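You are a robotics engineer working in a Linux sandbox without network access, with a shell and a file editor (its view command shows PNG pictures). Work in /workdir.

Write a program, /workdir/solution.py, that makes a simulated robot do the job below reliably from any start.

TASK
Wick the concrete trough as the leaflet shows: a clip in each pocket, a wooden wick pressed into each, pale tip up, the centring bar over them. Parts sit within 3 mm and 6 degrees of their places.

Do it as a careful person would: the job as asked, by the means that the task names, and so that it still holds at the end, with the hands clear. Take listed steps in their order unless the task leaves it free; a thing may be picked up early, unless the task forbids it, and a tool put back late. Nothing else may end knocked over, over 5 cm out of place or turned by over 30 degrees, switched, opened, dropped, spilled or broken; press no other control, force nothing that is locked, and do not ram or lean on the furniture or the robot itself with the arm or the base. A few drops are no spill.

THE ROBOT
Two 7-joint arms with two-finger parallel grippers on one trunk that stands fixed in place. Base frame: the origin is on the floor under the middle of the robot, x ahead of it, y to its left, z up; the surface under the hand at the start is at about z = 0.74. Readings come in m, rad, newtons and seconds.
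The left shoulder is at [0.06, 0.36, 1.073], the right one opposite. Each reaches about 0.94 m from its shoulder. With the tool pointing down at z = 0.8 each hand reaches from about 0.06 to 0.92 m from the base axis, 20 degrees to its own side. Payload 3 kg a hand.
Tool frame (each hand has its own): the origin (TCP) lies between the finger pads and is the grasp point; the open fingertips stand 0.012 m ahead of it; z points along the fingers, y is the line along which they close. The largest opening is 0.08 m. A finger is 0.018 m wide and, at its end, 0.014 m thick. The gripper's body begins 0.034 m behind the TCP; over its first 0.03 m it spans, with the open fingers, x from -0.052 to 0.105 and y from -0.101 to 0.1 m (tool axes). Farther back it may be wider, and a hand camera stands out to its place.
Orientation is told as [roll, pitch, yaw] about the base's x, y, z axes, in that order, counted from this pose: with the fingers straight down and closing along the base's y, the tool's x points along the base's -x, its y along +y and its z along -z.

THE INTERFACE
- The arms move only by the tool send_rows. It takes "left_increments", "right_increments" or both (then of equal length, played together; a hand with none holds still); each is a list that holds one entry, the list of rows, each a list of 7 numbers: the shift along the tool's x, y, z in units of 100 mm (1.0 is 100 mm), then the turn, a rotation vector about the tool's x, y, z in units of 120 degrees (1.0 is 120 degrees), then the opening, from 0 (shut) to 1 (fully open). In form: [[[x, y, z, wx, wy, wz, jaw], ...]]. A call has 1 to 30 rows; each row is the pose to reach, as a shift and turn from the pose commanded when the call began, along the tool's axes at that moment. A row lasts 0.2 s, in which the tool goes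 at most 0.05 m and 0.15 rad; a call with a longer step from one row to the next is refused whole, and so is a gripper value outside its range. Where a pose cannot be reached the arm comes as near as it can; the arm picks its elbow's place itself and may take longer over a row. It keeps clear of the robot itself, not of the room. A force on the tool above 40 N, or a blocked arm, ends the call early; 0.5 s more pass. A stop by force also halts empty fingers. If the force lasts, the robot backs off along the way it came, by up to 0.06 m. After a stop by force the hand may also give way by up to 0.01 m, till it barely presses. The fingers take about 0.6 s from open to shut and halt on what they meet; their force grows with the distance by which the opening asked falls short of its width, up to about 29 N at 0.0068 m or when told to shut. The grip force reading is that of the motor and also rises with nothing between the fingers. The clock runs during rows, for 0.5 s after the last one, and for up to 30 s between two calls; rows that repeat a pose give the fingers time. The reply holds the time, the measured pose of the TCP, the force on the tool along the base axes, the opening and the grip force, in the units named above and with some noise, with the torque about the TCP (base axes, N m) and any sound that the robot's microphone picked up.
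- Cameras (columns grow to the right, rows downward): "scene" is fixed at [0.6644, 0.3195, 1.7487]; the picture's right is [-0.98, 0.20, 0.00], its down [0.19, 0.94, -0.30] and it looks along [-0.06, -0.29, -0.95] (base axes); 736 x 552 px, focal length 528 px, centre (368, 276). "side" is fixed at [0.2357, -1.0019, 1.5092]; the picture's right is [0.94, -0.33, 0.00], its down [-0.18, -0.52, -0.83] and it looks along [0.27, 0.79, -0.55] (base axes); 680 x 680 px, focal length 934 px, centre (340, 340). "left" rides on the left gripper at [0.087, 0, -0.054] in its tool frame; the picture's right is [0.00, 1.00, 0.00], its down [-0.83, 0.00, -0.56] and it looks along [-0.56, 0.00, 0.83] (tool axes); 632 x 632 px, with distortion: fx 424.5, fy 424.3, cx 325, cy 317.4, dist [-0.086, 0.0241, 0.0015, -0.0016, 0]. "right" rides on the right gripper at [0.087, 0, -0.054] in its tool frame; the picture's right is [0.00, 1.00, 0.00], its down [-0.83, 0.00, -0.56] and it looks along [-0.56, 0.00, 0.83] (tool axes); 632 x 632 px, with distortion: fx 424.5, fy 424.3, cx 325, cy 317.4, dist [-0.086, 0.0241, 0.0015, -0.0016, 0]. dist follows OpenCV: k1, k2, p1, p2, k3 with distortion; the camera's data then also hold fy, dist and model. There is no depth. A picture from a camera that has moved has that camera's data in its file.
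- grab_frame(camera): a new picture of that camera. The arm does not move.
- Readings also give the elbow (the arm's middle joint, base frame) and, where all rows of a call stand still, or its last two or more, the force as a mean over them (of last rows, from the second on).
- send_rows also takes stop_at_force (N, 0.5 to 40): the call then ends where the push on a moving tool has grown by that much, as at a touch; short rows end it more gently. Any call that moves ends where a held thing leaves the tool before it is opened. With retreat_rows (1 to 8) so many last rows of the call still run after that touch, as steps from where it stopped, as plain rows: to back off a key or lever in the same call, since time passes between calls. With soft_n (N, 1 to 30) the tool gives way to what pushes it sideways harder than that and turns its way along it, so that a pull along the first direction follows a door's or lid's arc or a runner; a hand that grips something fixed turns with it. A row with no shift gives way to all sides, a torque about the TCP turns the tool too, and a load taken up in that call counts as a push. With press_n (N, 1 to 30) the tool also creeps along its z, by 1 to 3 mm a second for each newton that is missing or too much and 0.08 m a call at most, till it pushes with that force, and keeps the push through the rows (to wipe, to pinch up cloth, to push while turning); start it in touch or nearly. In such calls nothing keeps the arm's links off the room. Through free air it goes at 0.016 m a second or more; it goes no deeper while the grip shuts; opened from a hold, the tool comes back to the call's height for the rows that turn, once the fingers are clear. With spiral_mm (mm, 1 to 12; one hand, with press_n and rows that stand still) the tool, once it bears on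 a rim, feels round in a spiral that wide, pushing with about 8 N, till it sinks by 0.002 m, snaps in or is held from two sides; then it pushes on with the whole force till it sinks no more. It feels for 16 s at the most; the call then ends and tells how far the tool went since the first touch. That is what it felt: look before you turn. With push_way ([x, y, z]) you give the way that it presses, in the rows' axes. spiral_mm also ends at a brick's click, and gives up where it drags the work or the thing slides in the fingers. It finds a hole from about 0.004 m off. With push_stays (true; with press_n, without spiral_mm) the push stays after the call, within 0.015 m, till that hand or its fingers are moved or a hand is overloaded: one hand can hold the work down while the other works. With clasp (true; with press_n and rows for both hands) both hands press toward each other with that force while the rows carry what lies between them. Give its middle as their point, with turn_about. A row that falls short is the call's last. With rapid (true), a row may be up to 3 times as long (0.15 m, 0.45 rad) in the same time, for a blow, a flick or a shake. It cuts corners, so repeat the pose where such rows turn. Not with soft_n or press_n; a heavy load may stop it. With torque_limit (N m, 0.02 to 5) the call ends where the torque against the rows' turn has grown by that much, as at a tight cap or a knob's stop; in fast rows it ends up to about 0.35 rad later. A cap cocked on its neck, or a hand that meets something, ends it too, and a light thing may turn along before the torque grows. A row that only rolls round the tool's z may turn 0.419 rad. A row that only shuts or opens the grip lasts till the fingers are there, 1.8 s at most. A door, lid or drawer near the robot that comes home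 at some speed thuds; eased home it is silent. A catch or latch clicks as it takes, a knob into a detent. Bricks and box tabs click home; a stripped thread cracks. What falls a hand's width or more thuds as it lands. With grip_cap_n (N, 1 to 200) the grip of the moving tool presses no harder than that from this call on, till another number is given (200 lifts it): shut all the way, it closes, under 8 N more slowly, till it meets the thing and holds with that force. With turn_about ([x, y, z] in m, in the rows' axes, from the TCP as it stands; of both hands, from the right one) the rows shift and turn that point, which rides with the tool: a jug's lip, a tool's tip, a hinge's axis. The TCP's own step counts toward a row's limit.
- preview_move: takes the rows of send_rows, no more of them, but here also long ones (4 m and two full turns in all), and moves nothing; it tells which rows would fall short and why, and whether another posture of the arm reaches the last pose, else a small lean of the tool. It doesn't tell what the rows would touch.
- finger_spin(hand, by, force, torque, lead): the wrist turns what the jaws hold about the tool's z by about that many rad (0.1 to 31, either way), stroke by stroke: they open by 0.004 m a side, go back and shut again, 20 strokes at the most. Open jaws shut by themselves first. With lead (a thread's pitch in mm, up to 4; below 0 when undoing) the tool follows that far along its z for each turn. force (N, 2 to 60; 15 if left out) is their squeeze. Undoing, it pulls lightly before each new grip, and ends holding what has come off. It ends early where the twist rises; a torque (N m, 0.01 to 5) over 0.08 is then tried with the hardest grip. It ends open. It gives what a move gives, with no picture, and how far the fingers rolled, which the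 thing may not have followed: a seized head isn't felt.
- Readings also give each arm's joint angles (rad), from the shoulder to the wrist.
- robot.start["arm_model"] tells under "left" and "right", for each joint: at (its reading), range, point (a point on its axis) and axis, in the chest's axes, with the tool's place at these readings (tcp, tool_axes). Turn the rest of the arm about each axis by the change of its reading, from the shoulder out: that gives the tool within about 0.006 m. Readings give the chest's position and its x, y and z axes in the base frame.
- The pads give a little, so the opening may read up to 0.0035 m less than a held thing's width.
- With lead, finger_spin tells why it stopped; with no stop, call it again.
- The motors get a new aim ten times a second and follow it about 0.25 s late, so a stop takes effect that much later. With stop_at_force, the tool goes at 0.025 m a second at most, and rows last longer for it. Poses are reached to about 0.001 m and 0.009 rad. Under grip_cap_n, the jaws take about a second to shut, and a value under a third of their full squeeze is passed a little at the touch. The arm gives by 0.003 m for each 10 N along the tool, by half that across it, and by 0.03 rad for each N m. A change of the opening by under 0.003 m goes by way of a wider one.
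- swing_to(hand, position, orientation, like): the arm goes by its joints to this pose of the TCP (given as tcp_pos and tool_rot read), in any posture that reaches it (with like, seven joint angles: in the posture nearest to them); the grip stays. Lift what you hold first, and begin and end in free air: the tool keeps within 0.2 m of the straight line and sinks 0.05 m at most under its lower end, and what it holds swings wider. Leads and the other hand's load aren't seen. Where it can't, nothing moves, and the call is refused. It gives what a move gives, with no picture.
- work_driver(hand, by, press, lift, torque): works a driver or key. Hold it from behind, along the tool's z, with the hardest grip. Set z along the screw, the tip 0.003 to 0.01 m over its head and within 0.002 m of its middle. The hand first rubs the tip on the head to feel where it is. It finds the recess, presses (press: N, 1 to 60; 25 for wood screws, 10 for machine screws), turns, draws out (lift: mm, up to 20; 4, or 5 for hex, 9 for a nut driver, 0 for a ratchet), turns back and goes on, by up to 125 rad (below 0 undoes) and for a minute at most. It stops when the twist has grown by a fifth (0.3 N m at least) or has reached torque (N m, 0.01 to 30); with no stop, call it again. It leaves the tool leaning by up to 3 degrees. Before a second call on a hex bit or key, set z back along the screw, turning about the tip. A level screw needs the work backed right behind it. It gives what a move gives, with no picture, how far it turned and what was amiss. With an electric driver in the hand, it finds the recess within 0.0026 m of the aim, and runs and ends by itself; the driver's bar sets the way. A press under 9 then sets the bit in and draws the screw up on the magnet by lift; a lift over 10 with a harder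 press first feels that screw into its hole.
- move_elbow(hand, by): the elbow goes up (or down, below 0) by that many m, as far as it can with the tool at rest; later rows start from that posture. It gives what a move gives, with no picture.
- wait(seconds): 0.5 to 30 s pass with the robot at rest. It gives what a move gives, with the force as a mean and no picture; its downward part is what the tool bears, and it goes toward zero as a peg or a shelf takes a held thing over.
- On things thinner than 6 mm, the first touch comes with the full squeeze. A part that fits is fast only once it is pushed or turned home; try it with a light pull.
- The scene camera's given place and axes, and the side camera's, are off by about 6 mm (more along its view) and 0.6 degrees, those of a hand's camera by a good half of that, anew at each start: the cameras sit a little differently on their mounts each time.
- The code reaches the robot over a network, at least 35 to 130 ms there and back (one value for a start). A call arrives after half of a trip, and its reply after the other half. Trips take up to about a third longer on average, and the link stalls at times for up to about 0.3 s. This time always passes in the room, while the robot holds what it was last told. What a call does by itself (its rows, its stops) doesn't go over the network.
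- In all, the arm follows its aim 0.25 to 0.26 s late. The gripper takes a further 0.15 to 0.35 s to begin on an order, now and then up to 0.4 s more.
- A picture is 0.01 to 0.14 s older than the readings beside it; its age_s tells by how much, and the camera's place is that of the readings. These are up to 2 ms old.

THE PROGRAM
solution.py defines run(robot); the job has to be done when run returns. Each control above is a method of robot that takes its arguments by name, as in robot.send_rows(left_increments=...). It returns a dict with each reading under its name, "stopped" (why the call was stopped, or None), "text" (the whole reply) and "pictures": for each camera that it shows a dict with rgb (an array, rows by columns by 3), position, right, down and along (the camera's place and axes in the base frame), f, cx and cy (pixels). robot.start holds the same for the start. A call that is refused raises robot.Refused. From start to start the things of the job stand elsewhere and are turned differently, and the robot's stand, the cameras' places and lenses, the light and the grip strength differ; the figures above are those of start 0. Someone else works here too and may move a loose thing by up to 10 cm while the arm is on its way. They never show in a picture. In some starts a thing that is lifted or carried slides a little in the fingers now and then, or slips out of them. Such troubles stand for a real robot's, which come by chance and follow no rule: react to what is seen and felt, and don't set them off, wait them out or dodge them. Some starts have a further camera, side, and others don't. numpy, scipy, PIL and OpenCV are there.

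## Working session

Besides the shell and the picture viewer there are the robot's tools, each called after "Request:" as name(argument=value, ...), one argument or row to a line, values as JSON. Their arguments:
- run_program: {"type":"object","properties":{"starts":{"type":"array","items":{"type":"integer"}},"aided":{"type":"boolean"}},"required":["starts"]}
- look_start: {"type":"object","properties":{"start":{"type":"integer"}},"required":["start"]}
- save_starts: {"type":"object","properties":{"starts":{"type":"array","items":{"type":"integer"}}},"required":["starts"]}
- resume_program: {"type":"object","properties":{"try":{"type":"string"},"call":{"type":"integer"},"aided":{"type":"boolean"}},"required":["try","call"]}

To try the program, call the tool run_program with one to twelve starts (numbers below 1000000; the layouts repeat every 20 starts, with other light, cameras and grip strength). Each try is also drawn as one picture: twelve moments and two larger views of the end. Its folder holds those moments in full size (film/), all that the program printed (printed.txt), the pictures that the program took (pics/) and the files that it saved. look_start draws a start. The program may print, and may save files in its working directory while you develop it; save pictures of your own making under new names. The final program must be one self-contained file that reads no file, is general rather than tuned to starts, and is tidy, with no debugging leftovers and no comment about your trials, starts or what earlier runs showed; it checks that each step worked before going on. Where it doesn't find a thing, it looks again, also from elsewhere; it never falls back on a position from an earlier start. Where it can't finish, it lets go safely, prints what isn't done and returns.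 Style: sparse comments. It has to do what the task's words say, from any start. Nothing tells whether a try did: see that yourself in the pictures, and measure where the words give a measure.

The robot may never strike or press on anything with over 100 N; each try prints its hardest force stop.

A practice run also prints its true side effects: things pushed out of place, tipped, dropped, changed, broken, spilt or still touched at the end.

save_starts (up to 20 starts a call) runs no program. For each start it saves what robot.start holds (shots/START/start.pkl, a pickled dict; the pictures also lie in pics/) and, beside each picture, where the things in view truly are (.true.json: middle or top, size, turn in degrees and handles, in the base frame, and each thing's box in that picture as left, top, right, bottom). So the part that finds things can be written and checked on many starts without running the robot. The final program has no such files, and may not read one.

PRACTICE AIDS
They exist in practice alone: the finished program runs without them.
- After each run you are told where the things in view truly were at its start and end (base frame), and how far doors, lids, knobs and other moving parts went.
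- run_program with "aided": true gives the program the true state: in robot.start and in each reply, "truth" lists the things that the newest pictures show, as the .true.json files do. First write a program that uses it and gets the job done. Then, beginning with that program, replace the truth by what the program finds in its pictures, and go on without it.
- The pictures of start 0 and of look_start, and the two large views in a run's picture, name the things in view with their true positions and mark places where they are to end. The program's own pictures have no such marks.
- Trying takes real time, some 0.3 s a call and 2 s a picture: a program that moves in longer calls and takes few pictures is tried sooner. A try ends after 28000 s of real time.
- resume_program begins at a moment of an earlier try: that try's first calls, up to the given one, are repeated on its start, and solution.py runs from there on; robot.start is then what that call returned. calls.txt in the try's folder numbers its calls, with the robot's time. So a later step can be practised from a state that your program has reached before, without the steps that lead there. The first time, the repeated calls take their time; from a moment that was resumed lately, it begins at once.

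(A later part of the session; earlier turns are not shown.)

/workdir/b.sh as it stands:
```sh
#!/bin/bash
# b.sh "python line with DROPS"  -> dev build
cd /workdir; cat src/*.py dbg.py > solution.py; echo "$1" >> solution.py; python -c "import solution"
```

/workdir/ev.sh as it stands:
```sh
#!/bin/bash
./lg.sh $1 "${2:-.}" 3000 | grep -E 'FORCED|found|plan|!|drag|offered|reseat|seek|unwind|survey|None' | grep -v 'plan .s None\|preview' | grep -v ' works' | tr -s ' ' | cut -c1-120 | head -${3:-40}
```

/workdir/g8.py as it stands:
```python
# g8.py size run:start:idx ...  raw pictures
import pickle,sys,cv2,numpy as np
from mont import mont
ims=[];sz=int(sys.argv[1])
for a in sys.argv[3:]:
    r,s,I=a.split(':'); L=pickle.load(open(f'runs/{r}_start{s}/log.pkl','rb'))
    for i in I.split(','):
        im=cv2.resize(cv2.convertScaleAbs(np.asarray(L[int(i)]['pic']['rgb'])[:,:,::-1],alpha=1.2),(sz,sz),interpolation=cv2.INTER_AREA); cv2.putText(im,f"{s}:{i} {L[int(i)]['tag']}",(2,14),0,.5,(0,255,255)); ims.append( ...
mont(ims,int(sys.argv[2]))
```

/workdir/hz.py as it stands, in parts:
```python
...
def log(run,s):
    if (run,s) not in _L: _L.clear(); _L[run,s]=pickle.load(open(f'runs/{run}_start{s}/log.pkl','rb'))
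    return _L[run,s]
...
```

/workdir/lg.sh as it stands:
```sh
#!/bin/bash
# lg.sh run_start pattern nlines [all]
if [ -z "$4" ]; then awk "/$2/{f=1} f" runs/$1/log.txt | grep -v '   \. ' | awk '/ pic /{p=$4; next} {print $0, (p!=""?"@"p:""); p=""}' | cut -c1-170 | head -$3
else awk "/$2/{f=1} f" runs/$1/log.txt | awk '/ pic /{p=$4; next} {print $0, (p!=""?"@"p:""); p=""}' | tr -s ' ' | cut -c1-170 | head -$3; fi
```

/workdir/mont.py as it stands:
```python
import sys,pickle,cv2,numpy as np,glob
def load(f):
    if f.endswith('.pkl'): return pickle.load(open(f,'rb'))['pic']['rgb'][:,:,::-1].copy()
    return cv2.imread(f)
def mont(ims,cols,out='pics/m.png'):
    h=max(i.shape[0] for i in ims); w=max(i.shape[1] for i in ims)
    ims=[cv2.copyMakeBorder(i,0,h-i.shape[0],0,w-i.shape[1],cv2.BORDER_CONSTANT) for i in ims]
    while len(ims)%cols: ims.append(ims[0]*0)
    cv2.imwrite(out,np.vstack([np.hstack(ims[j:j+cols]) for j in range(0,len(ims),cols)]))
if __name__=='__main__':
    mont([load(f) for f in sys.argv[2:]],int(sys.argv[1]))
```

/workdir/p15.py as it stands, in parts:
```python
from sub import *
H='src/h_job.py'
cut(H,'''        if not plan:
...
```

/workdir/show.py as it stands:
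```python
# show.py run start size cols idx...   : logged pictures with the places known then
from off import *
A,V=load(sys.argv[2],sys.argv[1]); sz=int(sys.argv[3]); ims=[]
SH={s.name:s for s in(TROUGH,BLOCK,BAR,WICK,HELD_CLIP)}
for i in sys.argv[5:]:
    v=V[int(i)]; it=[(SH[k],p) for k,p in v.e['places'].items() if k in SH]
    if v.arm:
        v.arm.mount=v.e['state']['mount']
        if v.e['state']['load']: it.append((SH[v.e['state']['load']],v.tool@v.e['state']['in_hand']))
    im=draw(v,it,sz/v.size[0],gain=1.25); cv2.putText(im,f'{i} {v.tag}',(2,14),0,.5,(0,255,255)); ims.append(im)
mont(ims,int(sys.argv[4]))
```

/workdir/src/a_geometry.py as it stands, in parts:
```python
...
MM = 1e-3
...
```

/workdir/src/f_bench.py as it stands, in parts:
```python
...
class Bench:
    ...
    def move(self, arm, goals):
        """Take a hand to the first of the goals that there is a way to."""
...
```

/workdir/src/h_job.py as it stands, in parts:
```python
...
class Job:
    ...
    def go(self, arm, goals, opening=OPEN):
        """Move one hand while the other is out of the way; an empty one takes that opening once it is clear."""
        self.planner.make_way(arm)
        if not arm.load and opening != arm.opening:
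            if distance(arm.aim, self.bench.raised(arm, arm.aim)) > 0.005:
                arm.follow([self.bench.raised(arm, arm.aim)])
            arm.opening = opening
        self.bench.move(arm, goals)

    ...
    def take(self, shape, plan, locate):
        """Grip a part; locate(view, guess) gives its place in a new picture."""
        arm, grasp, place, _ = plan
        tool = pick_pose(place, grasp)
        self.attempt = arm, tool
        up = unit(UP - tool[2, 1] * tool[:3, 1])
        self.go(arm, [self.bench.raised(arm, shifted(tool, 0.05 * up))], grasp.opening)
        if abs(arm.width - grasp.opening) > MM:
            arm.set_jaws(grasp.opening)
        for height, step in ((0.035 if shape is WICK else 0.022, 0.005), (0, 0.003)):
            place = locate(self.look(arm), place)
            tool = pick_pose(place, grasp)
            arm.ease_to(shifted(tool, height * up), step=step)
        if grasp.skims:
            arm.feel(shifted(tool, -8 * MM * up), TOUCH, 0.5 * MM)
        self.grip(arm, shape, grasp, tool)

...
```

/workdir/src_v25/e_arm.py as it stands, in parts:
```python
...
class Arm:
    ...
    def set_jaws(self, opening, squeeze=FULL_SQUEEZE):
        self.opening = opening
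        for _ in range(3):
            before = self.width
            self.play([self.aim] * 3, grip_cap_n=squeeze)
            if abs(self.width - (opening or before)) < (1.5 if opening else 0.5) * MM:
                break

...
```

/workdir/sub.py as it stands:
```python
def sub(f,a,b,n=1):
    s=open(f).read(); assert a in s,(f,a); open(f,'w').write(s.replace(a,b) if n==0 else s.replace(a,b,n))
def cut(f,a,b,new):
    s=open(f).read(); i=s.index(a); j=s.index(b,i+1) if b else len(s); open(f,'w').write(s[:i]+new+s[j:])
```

```bash
cd /workdir && cat > p16.py <<'EOF'
from sub import *
H='src/h_job.py'
sub(H,'''            arm.opening = opening
        self.bench.move(arm, goals)''','''            arm.set_jaws(opening)
        self.bench.move(arm, goals)''')
sub(H,'''        if abs(arm.width - grasp.opening) > MM:
            arm.set_jaws(grasp.opening)
''','')
EOF
python p16.py; ./b.sh "
_ts, _toh = Planner.to_seat, Planner.to_other_hand
def in_block(self, shape, place): return shape is WICK and len(self.bench.fitted) == 3 and norm((place - self.bench.places[BLOCK])[:2, 3]) < 0.07 and lean(place) < 0.2
Planner.to_seat = lambda self, shape, places, *a: None if in_block(self, shape, places[0]) else _ts(self, shape, places, *a)
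Planner.to_other_hand = lambda self, shape, place, *a: None if in_block(self, shape, place) else _toh(self, shape, place, *a)
_ins = Job.insert
def ins(self, arm, goal):
    if arm.load is BAR or arm.load is WICK and len(self.bench.fitted) == 4 and self.bench.places[TROUGH][0, 3] < 0.6:
        globals()['MOST_SETBACKS'] = 0; raise Setback('giving up for a test')
    return _ins(self, arm, goal)
Job.insert = ins
"
```

```text
(no output)
```

Request:
run_program(
  starts=[40,42,50,58,47],
  aided=true,
)

```text
start 40: the program ran to its end; ended at 704 s after 457 calls; force stops 0; side effects: none; picture: runs/028_start40/film.png
truly, at the start (base frame, m): concrete trough middle [0.652, 0.044, 0.763], turned 83.0 degrees; wick clip middle [0.687, 0.4, 0.751], turned 28.0 degrees; wick clip middle [0.67, 0.263, 0.751], turned 58.0 degrees; wick clip middle [0.755, 0.143, 0.751], turned 106.0 degrees; centring bar middle [0.487, -0.25, 0.748], turned -131.0 degrees; wooden wick middle [0.698, -0.217, 0.781], turned -87.0 degrees; wooden wick middle [0.7, -0.267, 0.781], turned -87.0 degrees; wooden wick middle [0.703, -0.317, 0.781], turned -87.0 degrees; wick block middle [0.702, -0.267, 0.753], turned -87.0 degrees
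truly, at the end (base frame, m): concrete trough middle [0.649, 0.045, 0.763], turned 82.0 degrees; wick clip middle [0.649, 0.046, 0.758], turned -97.0 degrees; wick clip middle [0.658, 0.107, 0.758], turned 82.0 degrees; wick clip middle [0.641, -0.016, 0.758], turned 83.0 degrees; centring bar middle [0.48, -0.238, 0.748], turned -119.0 degrees; wooden wick middle [0.641, -0.016, 0.786], turned 83.0 degrees; wooden wick middle [0.649, 0.046, 0.786], turned -97.0 degrees; wooden wick middle [0.658, 0.107, 0.786], turned -97.0 degrees
Setback: the clip slipped out of the fingers.
Setback: the wick slipped out of the fingers.
Setback: giving up for a test.
Not done: 1 x centring bar not in place.
cpu 74 s, 96 pictures, 364 MB

start 42: the program ran to its end; ended at 629 s after 385 calls; force stops 0; side effects: none; picture: runs/028_start42/film.png
truly, at the start (base frame, m): concrete trough middle [0.59, -0.001, 0.763], turned -3.0 degrees; wick clip middle [0.763, -0.005, 0.751], turned -141.0 degrees; wick clip middle [0.495, 0.274, 0.751], turned 52.0 degrees; wick clip middle [0.683, 0.216, 0.751], turned -138.0 degrees; centring bar middle [0.586, -0.2, 0.748], turned 124.0 degrees; wooden wick middle [0.785, -0.163, 0.781], turned -108.0 degrees; wooden wick middle [0.77, -0.21, 0.781], turned -108.0 degrees; wooden wick middle [0.754, -0.258, 0.781], turned -108.0 degrees; wick block middle [0.771, -0.211, 0.753], turned -108.0 degrees
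truly, at the end (base frame, m): concrete trough middle [0.587, 0.004, 0.763], turned -3.0 degrees; wick clip middle [0.649, 0.0, 0.758], turned 176.0 degrees; wick clip middle [0.524, 0.008, 0.758], turned 177.0 degrees; wick clip middle [0.587, 0.004, 0.758], turned -3.0 degrees; centring bar middle [0.586, -0.2, 0.748], turned 124.0 degrees; wooden wick middle [0.524, 0.008, 0.786], turned -4.0 degrees; wooden wick middle [0.512, -0.257, 0.741], turned -119.0 degrees; wooden wick middle [0.756, -0.259, 0.781], turned -109.0 degrees
Setback: the clip is not where it was.
Setback: the clip is not where it was.
Setback: giving up for a test.
Not done: 2 x wick not in place, 1 x centring bar not in place.
cpu 83 s, 84 pictures, 364 MB

start 50: the program ran to its end; ended at 512 s after 339 calls; force stops 0; side effects: none; picture: runs/028_start50/film.png
truly, at the start (base frame, m): concrete trough middle [0.518, 0.287, 0.763], turned -94.0 degrees; wick clip middle [0.676, 0.107, 0.751], turned 37.0 degrees; wick clip middle [0.621, 0.195, 0.751], turned -89.0 degrees; wick clip middle [0.682, 0.236, 0.751], turned -128.0 degrees; centring bar middle [0.506, 0.024, 0.748], turned 177.0 degrees; wooden wick middle [0.617, -0.201, 0.781], turned -87.0 degrees; wooden wick middle [0.62, -0.251, 0.781], turned -87.0 degrees; wooden wick middle [0.622, -0.301, 0.781], turned -87.0 degrees; wick block middle [0.621, -0.251, 0.753], turned -87.0 degrees; wooden lid middle [0.938, 0.47, 0.819], turned -96.0 degrees
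truly, at the end (base frame, m): concrete trough middle [0.516, 0.286, 0.763], turned -93.0 degrees; wick clip middle [0.517, 0.286, 0.758], turned 87.0 degrees; wick clip middle [0.52, 0.348, 0.758], turned -93.0 degrees; wick clip middle [0.513, 0.224, 0.758], turned -93.0 degrees; centring bar middle [0.506, 0.024, 0.748], turned 177.0 degrees; wooden wick middle [0.517, 0.286, 0.786], turned 87.0 degrees; wooden wick middle [0.622, -0.251, 0.781], turned -87.0 degrees; wooden wick middle [0.481, -0.239, 0.749], turned 61.0 degrees
Setback: giving up for a test.
Not done: 2 x wick not in place, 1 x centring bar not in place.
cpu 52 s, 70 pictures, 349 MB

start 58: the program ran to its end; ended at 705 s after 461 calls; force stops 0; side effects: none; picture: runs/028_start58/film.png
truly, at the start (base frame, m): concrete trough middle [0.726, 0.08, 0.763], turned 71.0 degrees; wick clip middle [0.725, 0.282, 0.751], turned 3.0 degrees; wick clip middle [0.651, 0.278, 0.751], turned 161.0 degrees; wick clip middle [0.597, 0.148, 0.751], turned 178.0 degrees; centring bar middle [0.48, 0.032, 0.748], turned 90.0 degrees; wooden wick middle [0.658, -0.201, 0.781], turned -81.0 degrees; wooden wick middle [0.666, -0.251, 0.781], turned -81.0 degrees; wooden wick middle [0.674, -0.3, 0.781], turned -81.0 degrees; wick block middle [0.667, -0.251, 0.753], turned -81.0 degrees
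truly, at the end (base frame, m): concrete trough middle [0.726, 0.08, 0.763], turned 71.0 degrees; wick clip middle [0.706, 0.022, 0.758], turned -109.0 degrees; wick clip middle [0.726, 0.08, 0.758], turned 71.0 degrees; wick clip middle [0.746, 0.139, 0.758], turned 71.0 degrees; centring bar middle [0.479, 0.039, 0.748], turned 98.0 degrees; wooden wick middle [0.706, 0.022, 0.786], turned 71.0 degrees; wooden wick middle [0.726, 0.08, 0.786], turned -109.0 degrees; wooden wick middle [0.746, 0.139, 0.786], turned -109.0 degrees
Setback: giving up for a test.
Not done: 1 x centring bar not in place.
cpu 76 s, 95 pictures, 385 MB

start 47: the program ran to its end; ended at 520 s after 352 calls; force stops 0; side effects: none; picture: runs/028_start47/film.png
truly, at the start (base frame, m): concrete trough middle [0.425, 0.017, 0.763], turned -99.0 degrees; wick clip middle [0.657, 0.059, 0.751], turned 135.0 degrees; wick clip middle [0.487, 0.198, 0.751], turned 114.0 degrees; wick clip middle [0.659, 0.13, 0.751], turned -141.0 degrees; centring bar middle [0.525, -0.31, 0.748], turned -64.0 degrees; wooden wick middle [0.652, -0.231, 0.781], turned -97.0 degrees; wooden wick middle [0.646, -0.281, 0.781], turned -97.0 degrees; wooden wick middle [0.64, -0.331, 0.781], turned -97.0 degrees; wick block middle [0.647, -0.281, 0.753], turned -97.0 degrees; leaflet middle [0.831, -0.015, 0.873], turned -84.0 degrees; wooden lid middle [0.888, 0.37, 0.819], turned -96.0 degrees
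truly, at the end (base frame, m): concrete trough middle [0.425, 0.017, 0.763], turned -99.0 degrees; wick clip middle [0.425, 0.017, 0.758], turned 81.0 degrees; wick clip middle [0.434, 0.079, 0.758], turned 81.0 degrees; wick clip middle [0.416, -0.044, 0.758], turned -99.0 degrees; centring bar middle [0.525, -0.31, 0.748], turned -64.0 degrees; wooden wick middle [0.416, -0.044, 0.786], turned -99.0 degrees; wooden wick middle [0.606, -0.068, 0.741], turned -109.0 degrees; wooden wick middle [0.64, -0.33, 0.781], turned -96.0 degrees
Setback: the clip slipped out of the fingers.
Setback: giving up for a test.
Not done: 2 x wick not in place, 1 x centring bar not in place.
cpu 60 s, 75 pictures, 351 MB
```

```bash
cd /workdir; for s in 40 42 50 58 47; do ./ev.sh 028_start$s 'fetch wick' 9; echo; done; ./ev.sh 028_start42 . 12
```

```text
 325.7 plan 2s right w1/14 [ 0. 0. 55.] lean 0>0 tilt 0 [480. 40. 743.] 
 346.6 plan 0s right w1/14 [ 1.46 0. 54.38] lean 0>0 tilt 0 [480.07 40.22 743.06] 
 377.9 found wick [442.74 39.03 739.84] tilt 90 like 0.81 sup 0.77 5s [ 0.26 -0.03 1.16 90. ] @61
 377.9 plan 0s right w18/31 [ 0. 15. 11.] lean 1>45 tilt 45 [480. 3.23 853.23] 
 404.5 plan 0s right w18/31 [ 0. -12.24 11.88] lean 0>45 tilt 45 [480. 3.23 853.23] 
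 408.8 ! Slip('the wick slipped out of the fingers') 
 420.9 found wick [444.59 48.35 740.64] tilt 91 like 0.80 sup 0.74 6s [ 0.41 0.65 0.36 90. ] @66
 420.9 plan 0s right w18/31 [ 0. 15. 11.] lean 2>45 tilt 45 [480. 3.23 853.23] 
 447.5 plan 0s right w18/31 [ 0. -11.64 11.05] lean 1>45 tilt 45 [480. 3.23 853.23] 

 395.8 plan 3s right w1/14 [ 0. 0. 55.] lean 0>0 tilt 0 [ 480. -240. 743.] 
 417.2 plan 0s right w1/14 [ 0.7 0. 56.06] lean 0>0 tilt 0 [ 480.01 -239.75 743.07] 
 459.0 found wick [ 514.42 -249.97 739.89] tilt 91 like 0.73 sup 0.70 5s [ 0.58 -0.03 1.11 90. ] @70
 459.0 plan 0s right w18/31 [ 0. 15. 11.] lean 1>45 tilt 45 [ 480. -276.77 853.23] 
 488.3 plan 0s right w18/31 [ 0. -10.38 11.04] lean 1>45 tilt 45 [ 480. -276.77 853.23] 
 512.9 offered wick [ 479.75 -251.85 875.67] tilt 44 like 0.82 sup 0.85 2s [ 0.25 0.85 0.33 44. ] @75
 604.1 ! Setback('giving up for a test') 

 274.2 plan 2s right w1/14 [ 0. 0. 55.] lean 0>0 tilt 0 [440. -80. 743.] 
 294.4 plan 0s right w1/14 [ 0.23 0. 54.32] lean 0>0 tilt 0 [440.22 -80.07 743.02] 
 330.1 found wick [405.58 -80.81 739.46] tilt 91 like 0.81 sup 0.75 4s [-0.58 -1.19 1.54 90. ] @56
 343.1 plan 0s left w18/31 [ 0. 15. 11.] lean 3>45 tilt 45 [ 480. -163.23 853.23] 
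 365.1 plan 0s left w18/31 [ 0. -12.1 10.85] lean 0>45 tilt 45 [ 480. -163.23 853.23] 
 384.6 offered wick [ 481.42 -184.92 872.98] tilt 50 like 0.73 sup 0.85 2s [-0.42 -2.08 1.02 50. ] @61
 487.9 ! Setback('giving up for a test') 

 271.1 plan 2s right w18/31 [ 0. 0. 55.] lean 0>0 tilt 0 [ 520. -200. 743.] 
 289.0 plan 0s right w18/31 [ 0. -0.5 55.97] lean 1>1 tilt 1 [ 520.09 -199.68 743.09] 
 318.8 found wick [ 486.08 -205.07 741.58] tilt 91 like 0.78 sup 0.69 4s [-1.08 0.07 -0.58 90. ] @56
 327.0 plan 0s left w18/31 [ 0. 15. 11.] lean 1>45 tilt 45 [ 520. -163.23 853.23] 
 351.3 plan 0s left w18/31 [ 0. -10.54 12.6 ] lean 1>45 tilt 45 [ 520. -163.23 853.23] 
 370.4 offered wick [ 519.08 -188.01 877.49] tilt 44 like 0.77 sup 0.78 1s [-0.08 1.01 -1.49 44. ] @61
 498.0 plan 2s right w18/31 [ 0. 0. 55.] lean 0>0 tilt 0 [ 520. -240. 743.] 
 515.6 plan 0s right w18/31 [-0. 1.17 55.46] lean 0>0 tilt 0 [ 520.05 -240. 743. ] 
 545.0 found wick [ 485.89 -245.13 741.36] tilt 90 like 0.80 sup 0.75 9s [-0.89 0.13 -0.36 90. ] @81

 306.8 plan 2s right w1/14 [ 0. 0. 55.] lean 0>0 tilt 0 [560.01 -0. 743. ] 
 327.9 plan 0s right w1/14 [-0.82 -0. 54.95] lean 0>0 tilt 0 [559.92 -0.09 743.03] 
 357.1 found wick [594.4 -4.12 740. ] tilt 90 like 0.77 sup 0.73 5s [ 0.6 0.12 1. 90. ] @61
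 357.1 plan 0s right w18/31 [ 0. 15. 11.] lean 1>45 tilt 45 [600. 83.23 853.23] 
 381.7 plan 0s right w18/31 [ 0. -11.88 11.04] lean 0>45 tilt 45 [600. 83.23 853.23] 
 401.3 offered wick [599.81 107.83 879.19] tilt 45 like 0.73 sup 0.82 1s [ 1.19 0.17 -0.19 45. ] @66
 496.1 ! Setback('giving up for a test') 

 0.0 > survey 
 91.0 found clip [762.03 -5.37 751.12] tilt 2 like 0.70 sup 0.77 1s [ 0.97 0.37 -0.12 0. ] @22
 165.4 found clip [681.98 215.31 751.79] tilt 1 like 0.69 sup 0.78 1s [ 1.02 0.69 -0.79 0. ] @32
 251.9 found clip None @42
 251.9 ! Setback('the clip is not where it was') 
 263.6 found clip None @45
 281.4 found clip [494.72 272.7 751.82] tilt 3 like 0.64 sup 0.73 6s [ 0.28 1.3 -0.82 0. ] @48
 297.0 ! Setback('the clip is not where it was') @50
 308.8 found clip [428.11 216.61 750.98] tilt 2 like 0.74 sup 0.80 6s [0.89 1.39 0.02 0. ] @53
 325.6 found clip [428.33 216.79 751.14] tilt 1 like 0.69 sup 0.76 6s [ 0.67 1.21 -0.14 0. ] @56
 395.8 plan 3s right w1/14 [ 0. 0. 55.] lean 0>0 tilt 0 [ 480. -240. 743.] 
 417.2 plan 0s right w1/14 [ 0.7 0. 56.06] lean 0>0 tilt 0 [ 480.01 -239.75 743.07] 
```

```bash
cd /workdir && python - <<'EOF'
from hz import *
L=log('028',42)
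for i in (20,30,37,38,39,40,43,46): print(i,L[i]['tag'],[(k,(p[:2]*1e3).round().tolist()) for k,p in L[i]['loose']])
EOF
python show.py 028 42 400 4 38 39 40 41
```

```text
20 fetch/fetch_clip [('clip', [496.0, 269.0]), ('clip', [686.0, 209.0]), ('clip', [764.0, -8.0])]
30 fetch/fetch_clip [('clip', [683.0, 220.0]), ('clip', [496.0, 269.0])]
37 inspect [('clip', [496.0, 269.0])]
38 inspect [('clip', [499.0, 62.0]), ('clip', [496.0, 269.0])]
39 inspect [('clip', [499.0, 62.0]), ('clip', [496.0, 269.0])]
40 fetch/fetch_clip [('clip', [499.0, 62.0]), ('clip', [496.0, 269.0])]
43 fetch/search [('clip', [496.0, 269.0])]
46 fetch/search [('clip', [496.0, 269.0])]Traceback (most recent call last):
  File "/workdir/show.py", line 10, in <module>
    im=draw(v,it,sz/v.size[0],gain=1.25); cv2.putText(im,f'{i} {v.tag}',(2,14),0,.5,(0,255,255)); ims.append(im)
  File "/workdir/off.py", line 19, in draw
    im=cv2.convertScaleAbs(bgr(v),alpha=gain); o=np.zeros(2)
                           ~~~^^^
  File "/workdir/off.py", line 17, in bgr
    def bgr(v): return np.ascontiguousarray(v.rgb[:,:,::-1]).astype(np.uint8)
                                            ^^^^^
AttributeError: 'View' object has no attribute 'rgb'
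```

View /workdir/pics/m.png

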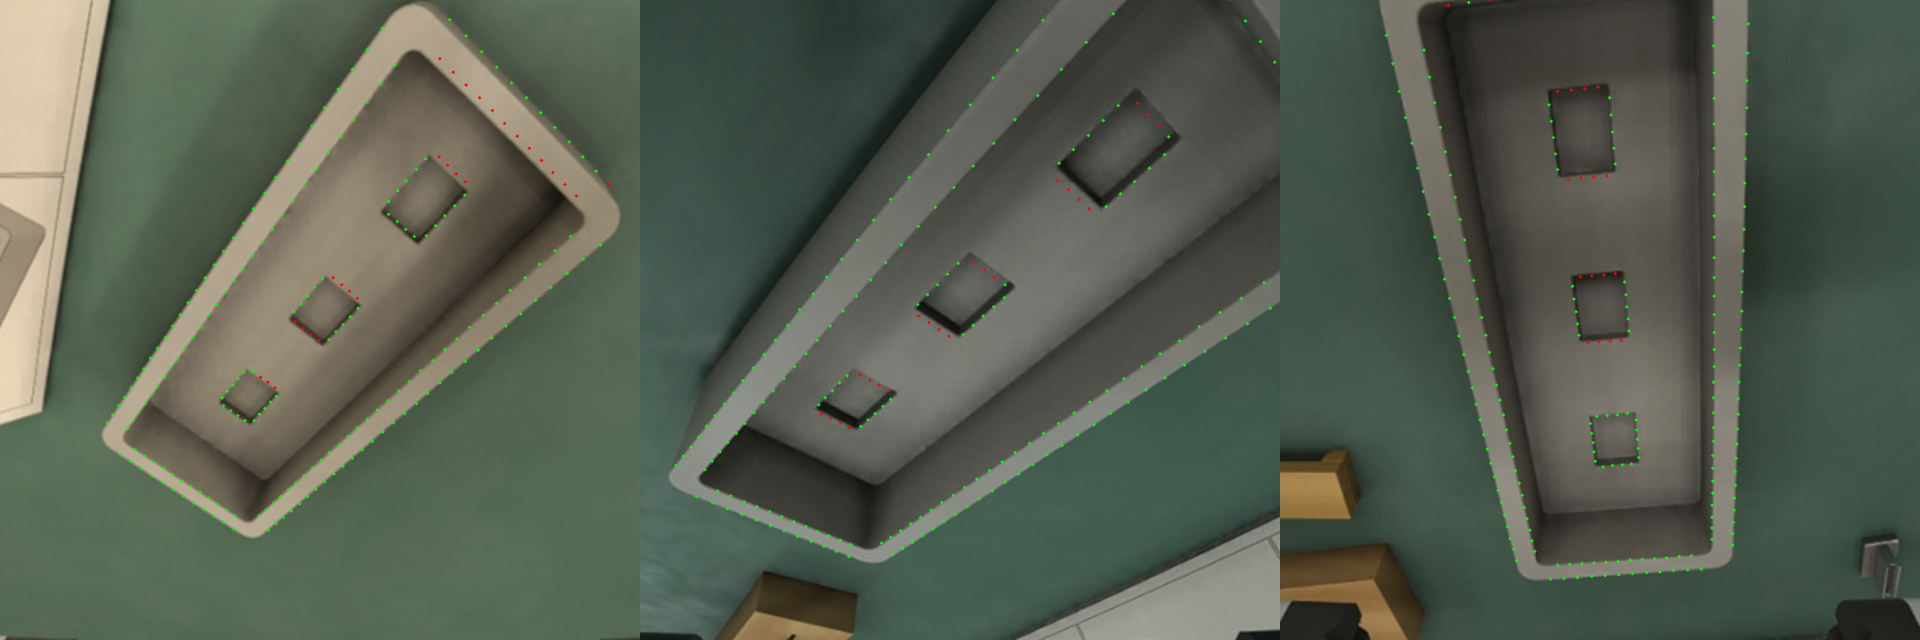

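```bash
cd /workdir && sed -i 's/v.rgb\[:,:,::-1\]/np.clip(v.tones-12,0,255)[:,:,::-1]/' off.py; ./ev.sh 023_start39 'FORCED DROP wick' 22; i=$(./ev.sh 023_start39 'FORCED DROP wick' 22 | grep 'found wick \[' | head -1 | sed 's/.*@//'); python show.py 023 39 500 3 $((i-2)) $((i-1)) $i
```

```text
 610.1 FORCED DROP wick 0.89 
 611.5 ! Slip('dropped for a test') 
 621.6 found wick None @98
 634.2 found wick None @101
 646.3 found wick None @104
 656.5 found wick None @107
 666.7 found wick [633.99 41.25 751.54] tilt 90 like 0.67 sup 0.70 4s [ 0.01 0.75 2.46 90. ] @110
 666.7 > drag wick 
 666.7 ! Setback('the fingers cannot get at the wick') 
 690.9 found wick [640.43 37.45 750.58] tilt 93 like 0.59 sup 0.82 4s [-6.43 4.55 3.42 90. ] @113
 690.9 plan 10s None 
 690.9 > drag wick 
 690.9 ! Setback('the fingers cannot get at the wick') 
 724.3 found wick [634.11 41.15 751.55] tilt 89 like 0.61 sup 0.83 5s [-0.11 0.85 2.45 90. ] @116
 724.3 > drag wick 
 724.3 ! Setback('the fingers cannot get at the wick') 
 749.3 found wick [633.88 40.9 752.13] tilt 90 like 0.72 sup 0.76 4s [ 0.12 1.1 1.87 90. ] @119
 749.3 > drag wick 
 749.3 ! Setback('the fingers cannot get at the wick') 
 773.4 found wick [633.97 41.23 751.36] tilt 90 like 0.61 sup 0.73 3s [ 0.03 0.77 2.64 90. ] @122
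 773.4 > drag wick 
 773.4 ! Setback('the fingers cannot get at the wick') 
```

View /workdir/pics/m.png

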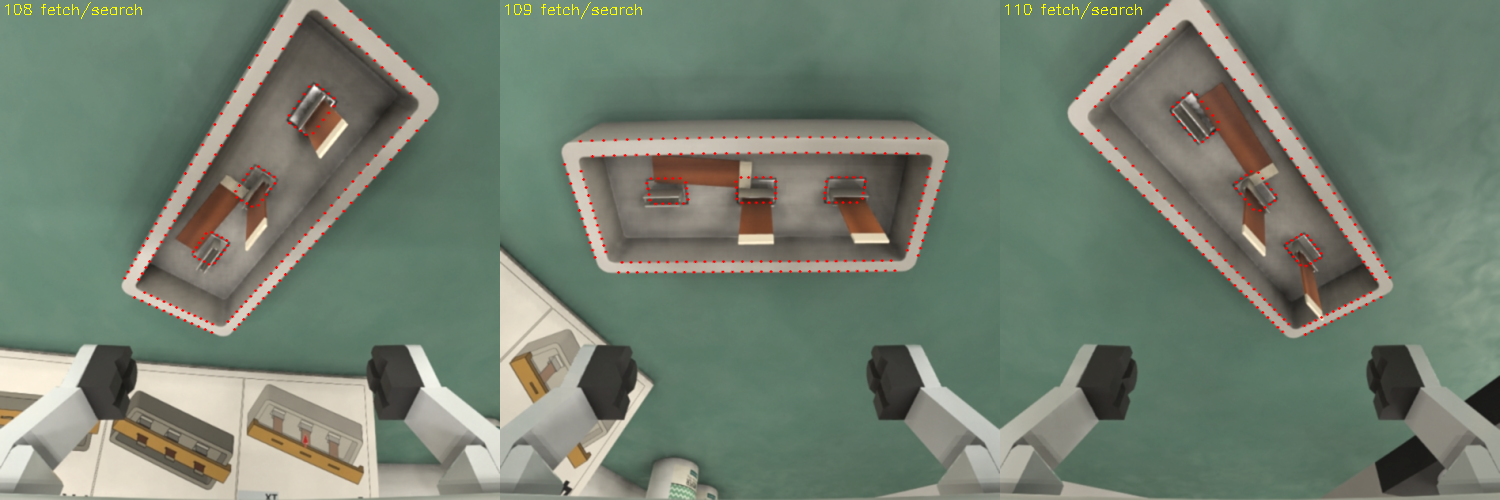

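```bash
cd /workdir && cp -r src src_v28 && ./b.sh "DROPS = {'clip': (0.3, 1.05), 'wick': (0.3, 0.95)}; SEED = 7"
```

```text
(no output)
```

Request:
run_program(
  starts=[41,43,44,46,49,53,54,56],
  aided=true,
)

```text
start 41: the program ran to its end; ended at 1527 s after 892 calls; force stops 0; side effects: none; picture: runs/029_start41/film.png
truly, at the start (base frame, m): concrete trough middle [0.628, 0.144, 0.763], turned -96.0 degrees; wick clip middle [0.673, 0.331, 0.751], turned 26.0 degrees; wick clip middle [0.641, 0.568, 0.751], turned 124.0 degrees; wick clip middle [0.565, 0.532, 0.751], turned 111.0 degrees; centring bar middle [0.466, -0.121, 0.748], turned 19.0 degrees; wooden wick middle [0.789, -0.085, 0.781], turned -127.0 degrees; wooden wick middle [0.759, -0.125, 0.781], turned -127.0 degrees; wooden wick middle [0.729, -0.165, 0.781], turned -127.0 degrees; wick block middle [0.76, -0.126, 0.753], turned -127.0 degrees; sealed wax carton middle [0.938, -0.35, 0.81], turned -96.0 degrees; leaflet middle [0.852, 0.223, 0.873], turned -105.0 degrees
truly, at the end (base frame, m): concrete trough middle [0.628, 0.143, 0.763], turned -96.0 degrees; wick clip middle [0.62, 0.081, 0.758], turned -96.0 degrees; wick clip middle [0.635, 0.205, 0.758], turned 84.0 degrees; wick clip middle [0.627, 0.144, 0.758], turned 84.0 degrees; centring bar middle [0.628, 0.143, 0.785], turned 84.0 degrees; wooden wick middle [0.627, 0.144, 0.786], turned -96.0 degrees; wooden wick middle [0.635, 0.205, 0.786], turned -96.0 degrees; wooden wick middle [0.62, 0.081, 0.786], turned -96.0 degrees
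forced clip 0.97
Setback: dropped for a test.
Setback: the left hand touched something on its way.
Setback: the left hand touched something on its way.
Setback: the right hand touched something on its way.
Setback: the clip slipped out of the fingers.
forced wick 0.70
Setback: dropped for a test.
Setback: the right hand touched something on its way.
Setback: the left hand touched something on its way.
Setback: the centring bar slipped out of the fingers.
The trough is wicked.
cpu 343 s, 197 pictures, 510 MB

start 43: the program ran to its end; ended at 1790 s after 1110 calls; force stops 0; side effects: none; picture: runs/029_start43/film.png
truly, at the start (base frame, m): concrete trough middle [0.525, 0.029, 0.763], turned -173.0 degrees; wick clip middle [0.692, 0.199, 0.751], turned -60.0 degrees; wick clip middle [0.572, 0.13, 0.751], turned -30.0 degrees; wick clip middle [0.687, 0.09, 0.751], turned 93.0 degrees; centring bar middle [0.49, -0.219, 0.748], turned 105.0 degrees; wooden wick middle [0.677, -0.193, 0.781], turned -92.0 degrees; wooden wick middle [0.676, -0.243, 0.781], turned -92.0 degrees; wooden wick middle [0.674, -0.293, 0.781], turned -92.0 degrees; wick block middle [0.677, -0.243, 0.753], turned -92.0 degrees; wooden lid middle [0.888, 0.42, 0.819], turned -96.0 degrees; candle middle [0.888, 0.42, 0.78], turned -96.0 degrees; leaflet middle [0.859, -0.057, 0.873], turned -89.0 degrees
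truly, at the end (base frame, m): concrete trough middle [0.525, 0.028, 0.763], turned -173.0 degrees; wick clip middle [0.587, 0.036, 0.758], turned 7.0 degrees; wick clip middle [0.511, 0.032, 0.766], turned -144.0 degrees; wick clip middle [0.525, 0.028, 0.758], turned 7.0 degrees; centring bar middle [0.49, -0.219, 0.748], turned 105.0 degrees; wooden wick middle [0.677, -0.193, 0.781], turned -92.0 degrees; wooden wick middle [0.676, -0.243, 0.781], turned -92.0 degrees; wooden wick middle [0.674, -0.293, 0.781], turned -92.0 degrees
forced clip 0.59
Setback: dropped for a test.
Setback: the clip was not found.
Setback: the clip is not where it was.
Setback: the clip was not found.
Setback: the clip is not where it was.
Setback: the clip was not found.
Setback: the clip was not found.
Setback: the clip is not where it was.
Setback: the clip was not found.
Setback: the clip was not found.
Setback: the clip was not found.
Setback: the clip was not found.
Not done: 1 x clip not in place, 3 x wick not in place, 1 x centring bar not in place.
cpu 442 s, 310 pictures, 746 MB

start 44: the program ran to its end; ended at 791 s after 514 calls; force stops 0; side effects: none; picture: runs/029_start44/film.png
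truly, at the start (base frame, m): concrete trough middle [0.516, 0.079, 0.763], turned 172.0 degrees; wick clip middle [0.691, 0.189, 0.751], turned 177.0 degrees; wick clip middle [0.535, 0.367, 0.751], turned -110.0 degrees; wick clip middle [0.625, 0.286, 0.751], turned 116.0 degrees; centring bar middle [0.549, -0.175, 0.748], turned -103.0 degrees; wooden wick middle [0.65, -0.093, 0.781], turned -94.0 degrees; wooden wick middle [0.647, -0.143, 0.781], turned -94.0 degrees; wooden wick middle [0.644, -0.193, 0.781], turned -94.0 degrees; wick block middle [0.648, -0.143, 0.753], turned -94.0 degrees; leaflet middle [0.841, 0.003, 0.873], turned -94.0 degrees; wooden lid middle [0.888, 0.52, 0.819], turned -96.0 degrees; candle middle [0.888, 0.52, 0.78], turned -96.0 degrees
truly, at the end (base frame, m): concrete trough middle [0.516, 0.078, 0.763], turned 172.0 degrees; wick clip middle [0.577, 0.07, 0.758], turned 172.0 degrees; wick clip middle [0.455, 0.087, 0.758], turned -8.0 degrees; wick clip middle [0.515, 0.078, 0.758], turned 172.0 degrees; centring bar middle [0.516, 0.078, 0.785], turned -8.0 degrees; wooden wick middle [0.577, 0.07, 0.786], turned -8.0 degrees; wooden wick middle [0.455, 0.087, 0.786], turned -8.0 degrees; wooden wick middle [0.515, 0.078, 0.786], turned -7.0 degrees
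forced clip 0.85
Setback: dropped for a test.
Setback: the clip is not where it was.
forced wick 0.70
Setback: dropped for a test.
The trough is wicked.
cpu 122 s, 113 pictures, 396 MB

start 46: the program ran to its end; ended at 939 s after 521 calls; force stops 0; side effects: none; picture: runs/029_start46/film.png
truly, at the start (base frame, m): concrete trough middle [0.605, 0.016, 0.763], turned -47.0 degrees; wick clip middle [0.636, 0.222, 0.751], turned 18.0 degrees; wick clip middle [0.594, 0.318, 0.751], turned 108.0 degrees; wick clip middle [0.424, 0.352, 0.751], turned 118.0 degrees; centring bar middle [0.53, -0.223, 0.748], turned 129.0 degrees; wooden wick middle [0.715, -0.155, 0.781], turned -83.0 degrees; wooden wick middle [0.721, -0.205, 0.781], turned -83.0 degrees; wooden wick middle [0.727, -0.255, 0.781], turned -83.0 degrees; wick block middle [0.722, -0.205, 0.753], turned -83.0 degrees; leaflet middle [0.877, 0.015, 0.873], turned -89.0 degrees
truly, at the end (base frame, m): concrete trough middle [0.605, 0.016, 0.763], turned -47.0 degrees; wick clip middle [0.605, 0.016, 0.758], turned -45.0 degrees; wick clip middle [0.562, 0.062, 0.758], turned 133.0 degrees; wick clip middle [0.648, -0.029, 0.758], turned 134.0 degrees; centring bar middle [0.53, -0.223, 0.748], turned 129.0 degrees; wooden wick middle [0.562, 0.062, 0.786], turned -47.0 degrees; wooden wick middle [0.605, 0.016, 0.786], turned -45.0 degrees; wooden wick middle [0.624, -0.025, 0.754], turned 41.0 degrees
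Setback: the clip slipped out of the fingers.
forced clip 0.89
Setback: dropped for a test.
forced wick 0.87
Setback: dropped for a test.
Setback: the wick was not gripped.
Setback: the fingers cannot get at the wick.
Setback: the fingers cannot get at the wick.
Setback: the fingers cannot get at the wick.
Setback: the fingers cannot get at the wick.
Setback: the fingers cannot get at the wick.
Setback: the fingers cannot get at the wick.
Setback: the fingers cannot get at the wick.
Setback: the fingers cannot get at the wick.
Not done: 1 x wick not in place, 1 x centring bar not in place.
cpu 293 s, 123 pictures, 421 MB

start 49: the program ran to its end; ended at 556 s after 400 calls; force stops 0; side effects: none; picture: runs/029_start49/film.png
truly, at the start (base frame, m): concrete trough middle [0.576, 0.112, 0.763], turned -141.0 degrees; wick clip middle [0.608, 0.328, 0.751], turned 35.0 degrees; wick clip middle [0.52, 0.316, 0.751], turned 176.0 degrees; wick clip middle [0.665, 0.26, 0.751], turned 70.0 degrees; centring bar middle [0.392, -0.133, 0.748], turned -103.0 degrees; wooden wick middle [0.578, -0.047, 0.781], turned -82.0 degrees; wooden wick middle [0.585, -0.096, 0.781], turned -82.0 degrees; wooden wick middle [0.592, -0.146, 0.781], turned -82.0 degrees; wick block middle [0.586, -0.096, 0.753], turned -82.0 degrees; sealed wax carton middle [0.888, -0.35, 0.81], turned -96.0 degrees; leaflet middle [0.861, 0.08, 0.873], turned -96.0 degrees
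truly, at the end (base frame, m): concrete trough middle [0.578, 0.11, 0.763], turned -142.0 degrees; wick clip middle [0.578, 0.11, 0.758], turned 38.0 degrees; wick clip middle [0.627, 0.148, 0.758], turned 38.0 degrees; wick clip middle [0.529, 0.072, 0.758], turned 38.0 degrees; centring bar middle [0.577, 0.11, 0.785], turned -143.0 degrees; wooden wick middle [0.529, 0.072, 0.786], turned -142.0 degrees; wooden wick middle [0.627, 0.148, 0.786], turned -142.0 degrees; wooden wick middle [0.578, 0.11, 0.786], turned -142.0 degrees
forced clip 0.52
Setback: dropped for a test.
forced wick 0.79
Setback: dropped for a test.
The trough is wicked.
cpu 64 s, 93 pictures, 349 MB

start 53: the program ran to its end; ended at 746 s after 505 calls; force stops 0; side effects: none; picture: runs/029_start53/film.png
truly, at the start (base frame, m): concrete trough middle [0.644, 0.063, 0.763], turned 159.0 degrees; wick clip middle [0.513, 0.324, 0.751], turned 79.0 degrees; wick clip middle [0.697, 0.273, 0.751], turned 137.0 degrees; wick clip middle [0.904, 0.215, 0.751], turned 142.0 degrees; centring bar middle [0.59, -0.235, 0.748], turned 86.0 degrees; wooden wick middle [0.71, -0.081, 0.781], turned -76.0 degrees; wooden wick middle [0.722, -0.13, 0.781], turned -76.0 degrees; wooden wick middle [0.734, -0.179, 0.781], turned -76.0 degrees; wick block middle [0.723, -0.13, 0.753], turned -76.0 degrees
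truly, at the end (base frame, m): concrete trough middle [0.644, 0.064, 0.763], turned 159.0 degrees; wick clip middle [0.586, 0.086, 0.758], turned 158.0 degrees; wick clip middle [0.644, 0.064, 0.758], turned 159.0 degrees; wick clip middle [0.701, 0.041, 0.758], turned 159.0 degrees; centring bar middle [0.644, 0.063, 0.785], turned 159.0 degrees; wooden wick middle [0.586, 0.086, 0.786], turned -21.0 degrees; wooden wick middle [0.644, 0.064, 0.786], turned -22.0 degrees; wooden wick middle [0.701, 0.041, 0.786], turned -21.0 degrees
forced clip 0.60
Setback: dropped for a test.
forced wick 0.45
Setback: dropped for a test.
The trough is wicked.
cpu 86 s, 108 pictures, 395 MB

start 54: the program ran to its end; ended at 900 s after 585 calls; force stops 0; side effects: none; picture: runs/029_start54/film.png
truly, at the start (base frame, m): concrete trough middle [0.527, 0.125, 0.763], turned 8.0 degrees; wick clip middle [0.616, -0.009, 0.751], turned 17.0 degrees; wick clip middle [0.576, 0.31, 0.751], turned -53.0 degrees; wick clip middle [0.431, 0.409, 0.751], turned -93.0 degrees; centring bar middle [0.394, -0.162, 0.748], turned 95.0 degrees; wooden wick middle [0.57, -0.225, 0.781], turned -57.0 degrees; wooden wick middle [0.597, -0.267, 0.781], turned -57.0 degrees; wooden wick middle [0.624, -0.309, 0.781], turned -57.0 degrees; wick block middle [0.598, -0.267, 0.753], turned -57.0 degrees
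truly, at the end (base frame, m): concrete trough middle [0.528, 0.124, 0.763], turned 7.0 degrees; wick clip middle [0.589, 0.132, 0.758], turned 8.0 degrees; wick clip middle [0.527, 0.124, 0.758], turned -173.0 degrees; wick clip middle [0.466, 0.116, 0.758], turned -173.0 degrees; centring bar middle [0.528, 0.124, 0.785], turned 7.0 degrees; wooden wick middle [0.589, 0.132, 0.786], turned -172.0 degrees; wooden wick middle [0.527, 0.124, 0.786], turned -173.0 degrees; wooden wick middle [0.466, 0.116, 0.786], turned -173.0 degrees
Setback: the clip slipped out of the fingers.
forced clip 0.81
Setback: dropped for a test.
forced wick 0.90
Setback: dropped for a test.
Setback: the wick slipped out of the fingers.
The trough is wicked.
cpu 130 s, 123 pictures, 405 MB

start 56: the program ran to its end; ended at 854 s after 531 calls; force stops 0; side effects: none; picture: runs/029_start56/film.png
truly, at the start (base frame, m): concrete trough middle [0.494, 0.131, 0.763], turned -11.0 degrees; wick clip middle [0.608, -0.067, 0.751], turned 112.0 degrees; wick clip middle [0.706, 0.056, 0.751], turned 150.0 degrees; wick clip middle [0.583, 0.244, 0.751], turned 6.0 degrees; centring bar middle [0.493, -0.186, 0.748], turned 116.0 degrees; wooden wick middle [0.709, -0.133, 0.781], turned -71.0 degrees; wooden wick middle [0.725, -0.18, 0.781], turned -71.0 degrees; wooden wick middle [0.741, -0.227, 0.781], turned -71.0 degrees; leaflet middle [0.849, 0.208, 0.873], turned -88.0 degrees; wick block middle [0.726, -0.18, 0.753], turned -71.0 degrees; sealed wax carton middle [0.888, -0.4, 0.81], turned -96.0 degrees
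truly, at the end (base frame, m): concrete trough middle [0.492, 0.132, 0.763], turned -10.0 degrees; wick clip middle [0.43, 0.143, 0.758], turned 170.0 degrees; wick clip middle [0.491, 0.132, 0.758], turned 170.0 degrees; wick clip middle [0.553, 0.121, 0.758], turned -10.0 degrees; centring bar middle [0.491, 0.131, 0.785], turned 170.0 degrees; wooden wick middle [0.553, 0.121, 0.786], turned -10.0 degrees; wooden wick middle [0.43, 0.142, 0.786], turned -10.0 degrees; wooden wick middle [0.491, 0.132, 0.786], turned -10.0 degrees
Setback: the clip is not where it was.
forced clip 0.85
Setback: dropped for a test.
forced wick 0.77
Setback: dropped for a test.
The trough is wicked.
cpu 133 s, 116 pictures, 380 MB
```

```bash
cd /workdir; ./ev.sh 029_start43 'FORCED' 8; ./ev.sh 029_start46 'FORCED DROP wick' 12; i=$(./ev.sh 029_start43 'FORCED' 22 | grep 'found' | head -1 | sed 's/.*@//');  k=$(./ev.sh 029_start46 'FORCED DROP wick' 22 | grep 'found wick \[' | head -2 | sed 's/.*@//' | tr '\n' ' '); set -- $k; python g8.py 400 4 029:43:$((i-2)),$((i-1)),$i,$((i+3)) 029:46:$(($1-1)),$1,$(($2-1)),$2
```

```text
 309.2 FORCED DROP clip 0.59 
 310.7 ! Slip('dropped for a test') 
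 321.5 found clip None @53
 344.1 found clip None @56
 366.0 found clip None @59
 388.7 found clip None @62
 388.7 ! Setback('the clip was not found') 
 388.7 > survey 
 567.5 FORCED DROP wick 0.87 
 569.1 ! Slip('dropped for a test') 
 580.7 found wick [622.19 -26.15 761.81] tilt 90 like 0.71 sup 0.77 4s [-0.19 0.15 0.19 90. ] @90
 580.7 plan 15s None 
 580.7 > drag wick 
 632.0 found wick [622.77 -26.05 760.71] tilt 90 like 0.55 sup 0.73 4s [-0.77 0.05 1.29 90. ] @93
 632.0 plan 14s None 
 632.0 > drag wick 
 681.2 found wick [626.7 -21.89 760.02] tilt 90 like 0.73 sup 0.72 6s [-0.7 0.89 0.98 90. ] @96
 701.6 plan 13s left w1/12 [-13.49 3.37 34.77] lean 0>0 tilt 90 [639.6 167. 750.83] 
 727.8 ! Setback('the wick was not gripped') @98
 740.3 found wick [624.77 -26.21 754.49] tilt 90 like 0.64 sup 0.73 4s [-0.77 1.21 -0.49 90. ] @101
```

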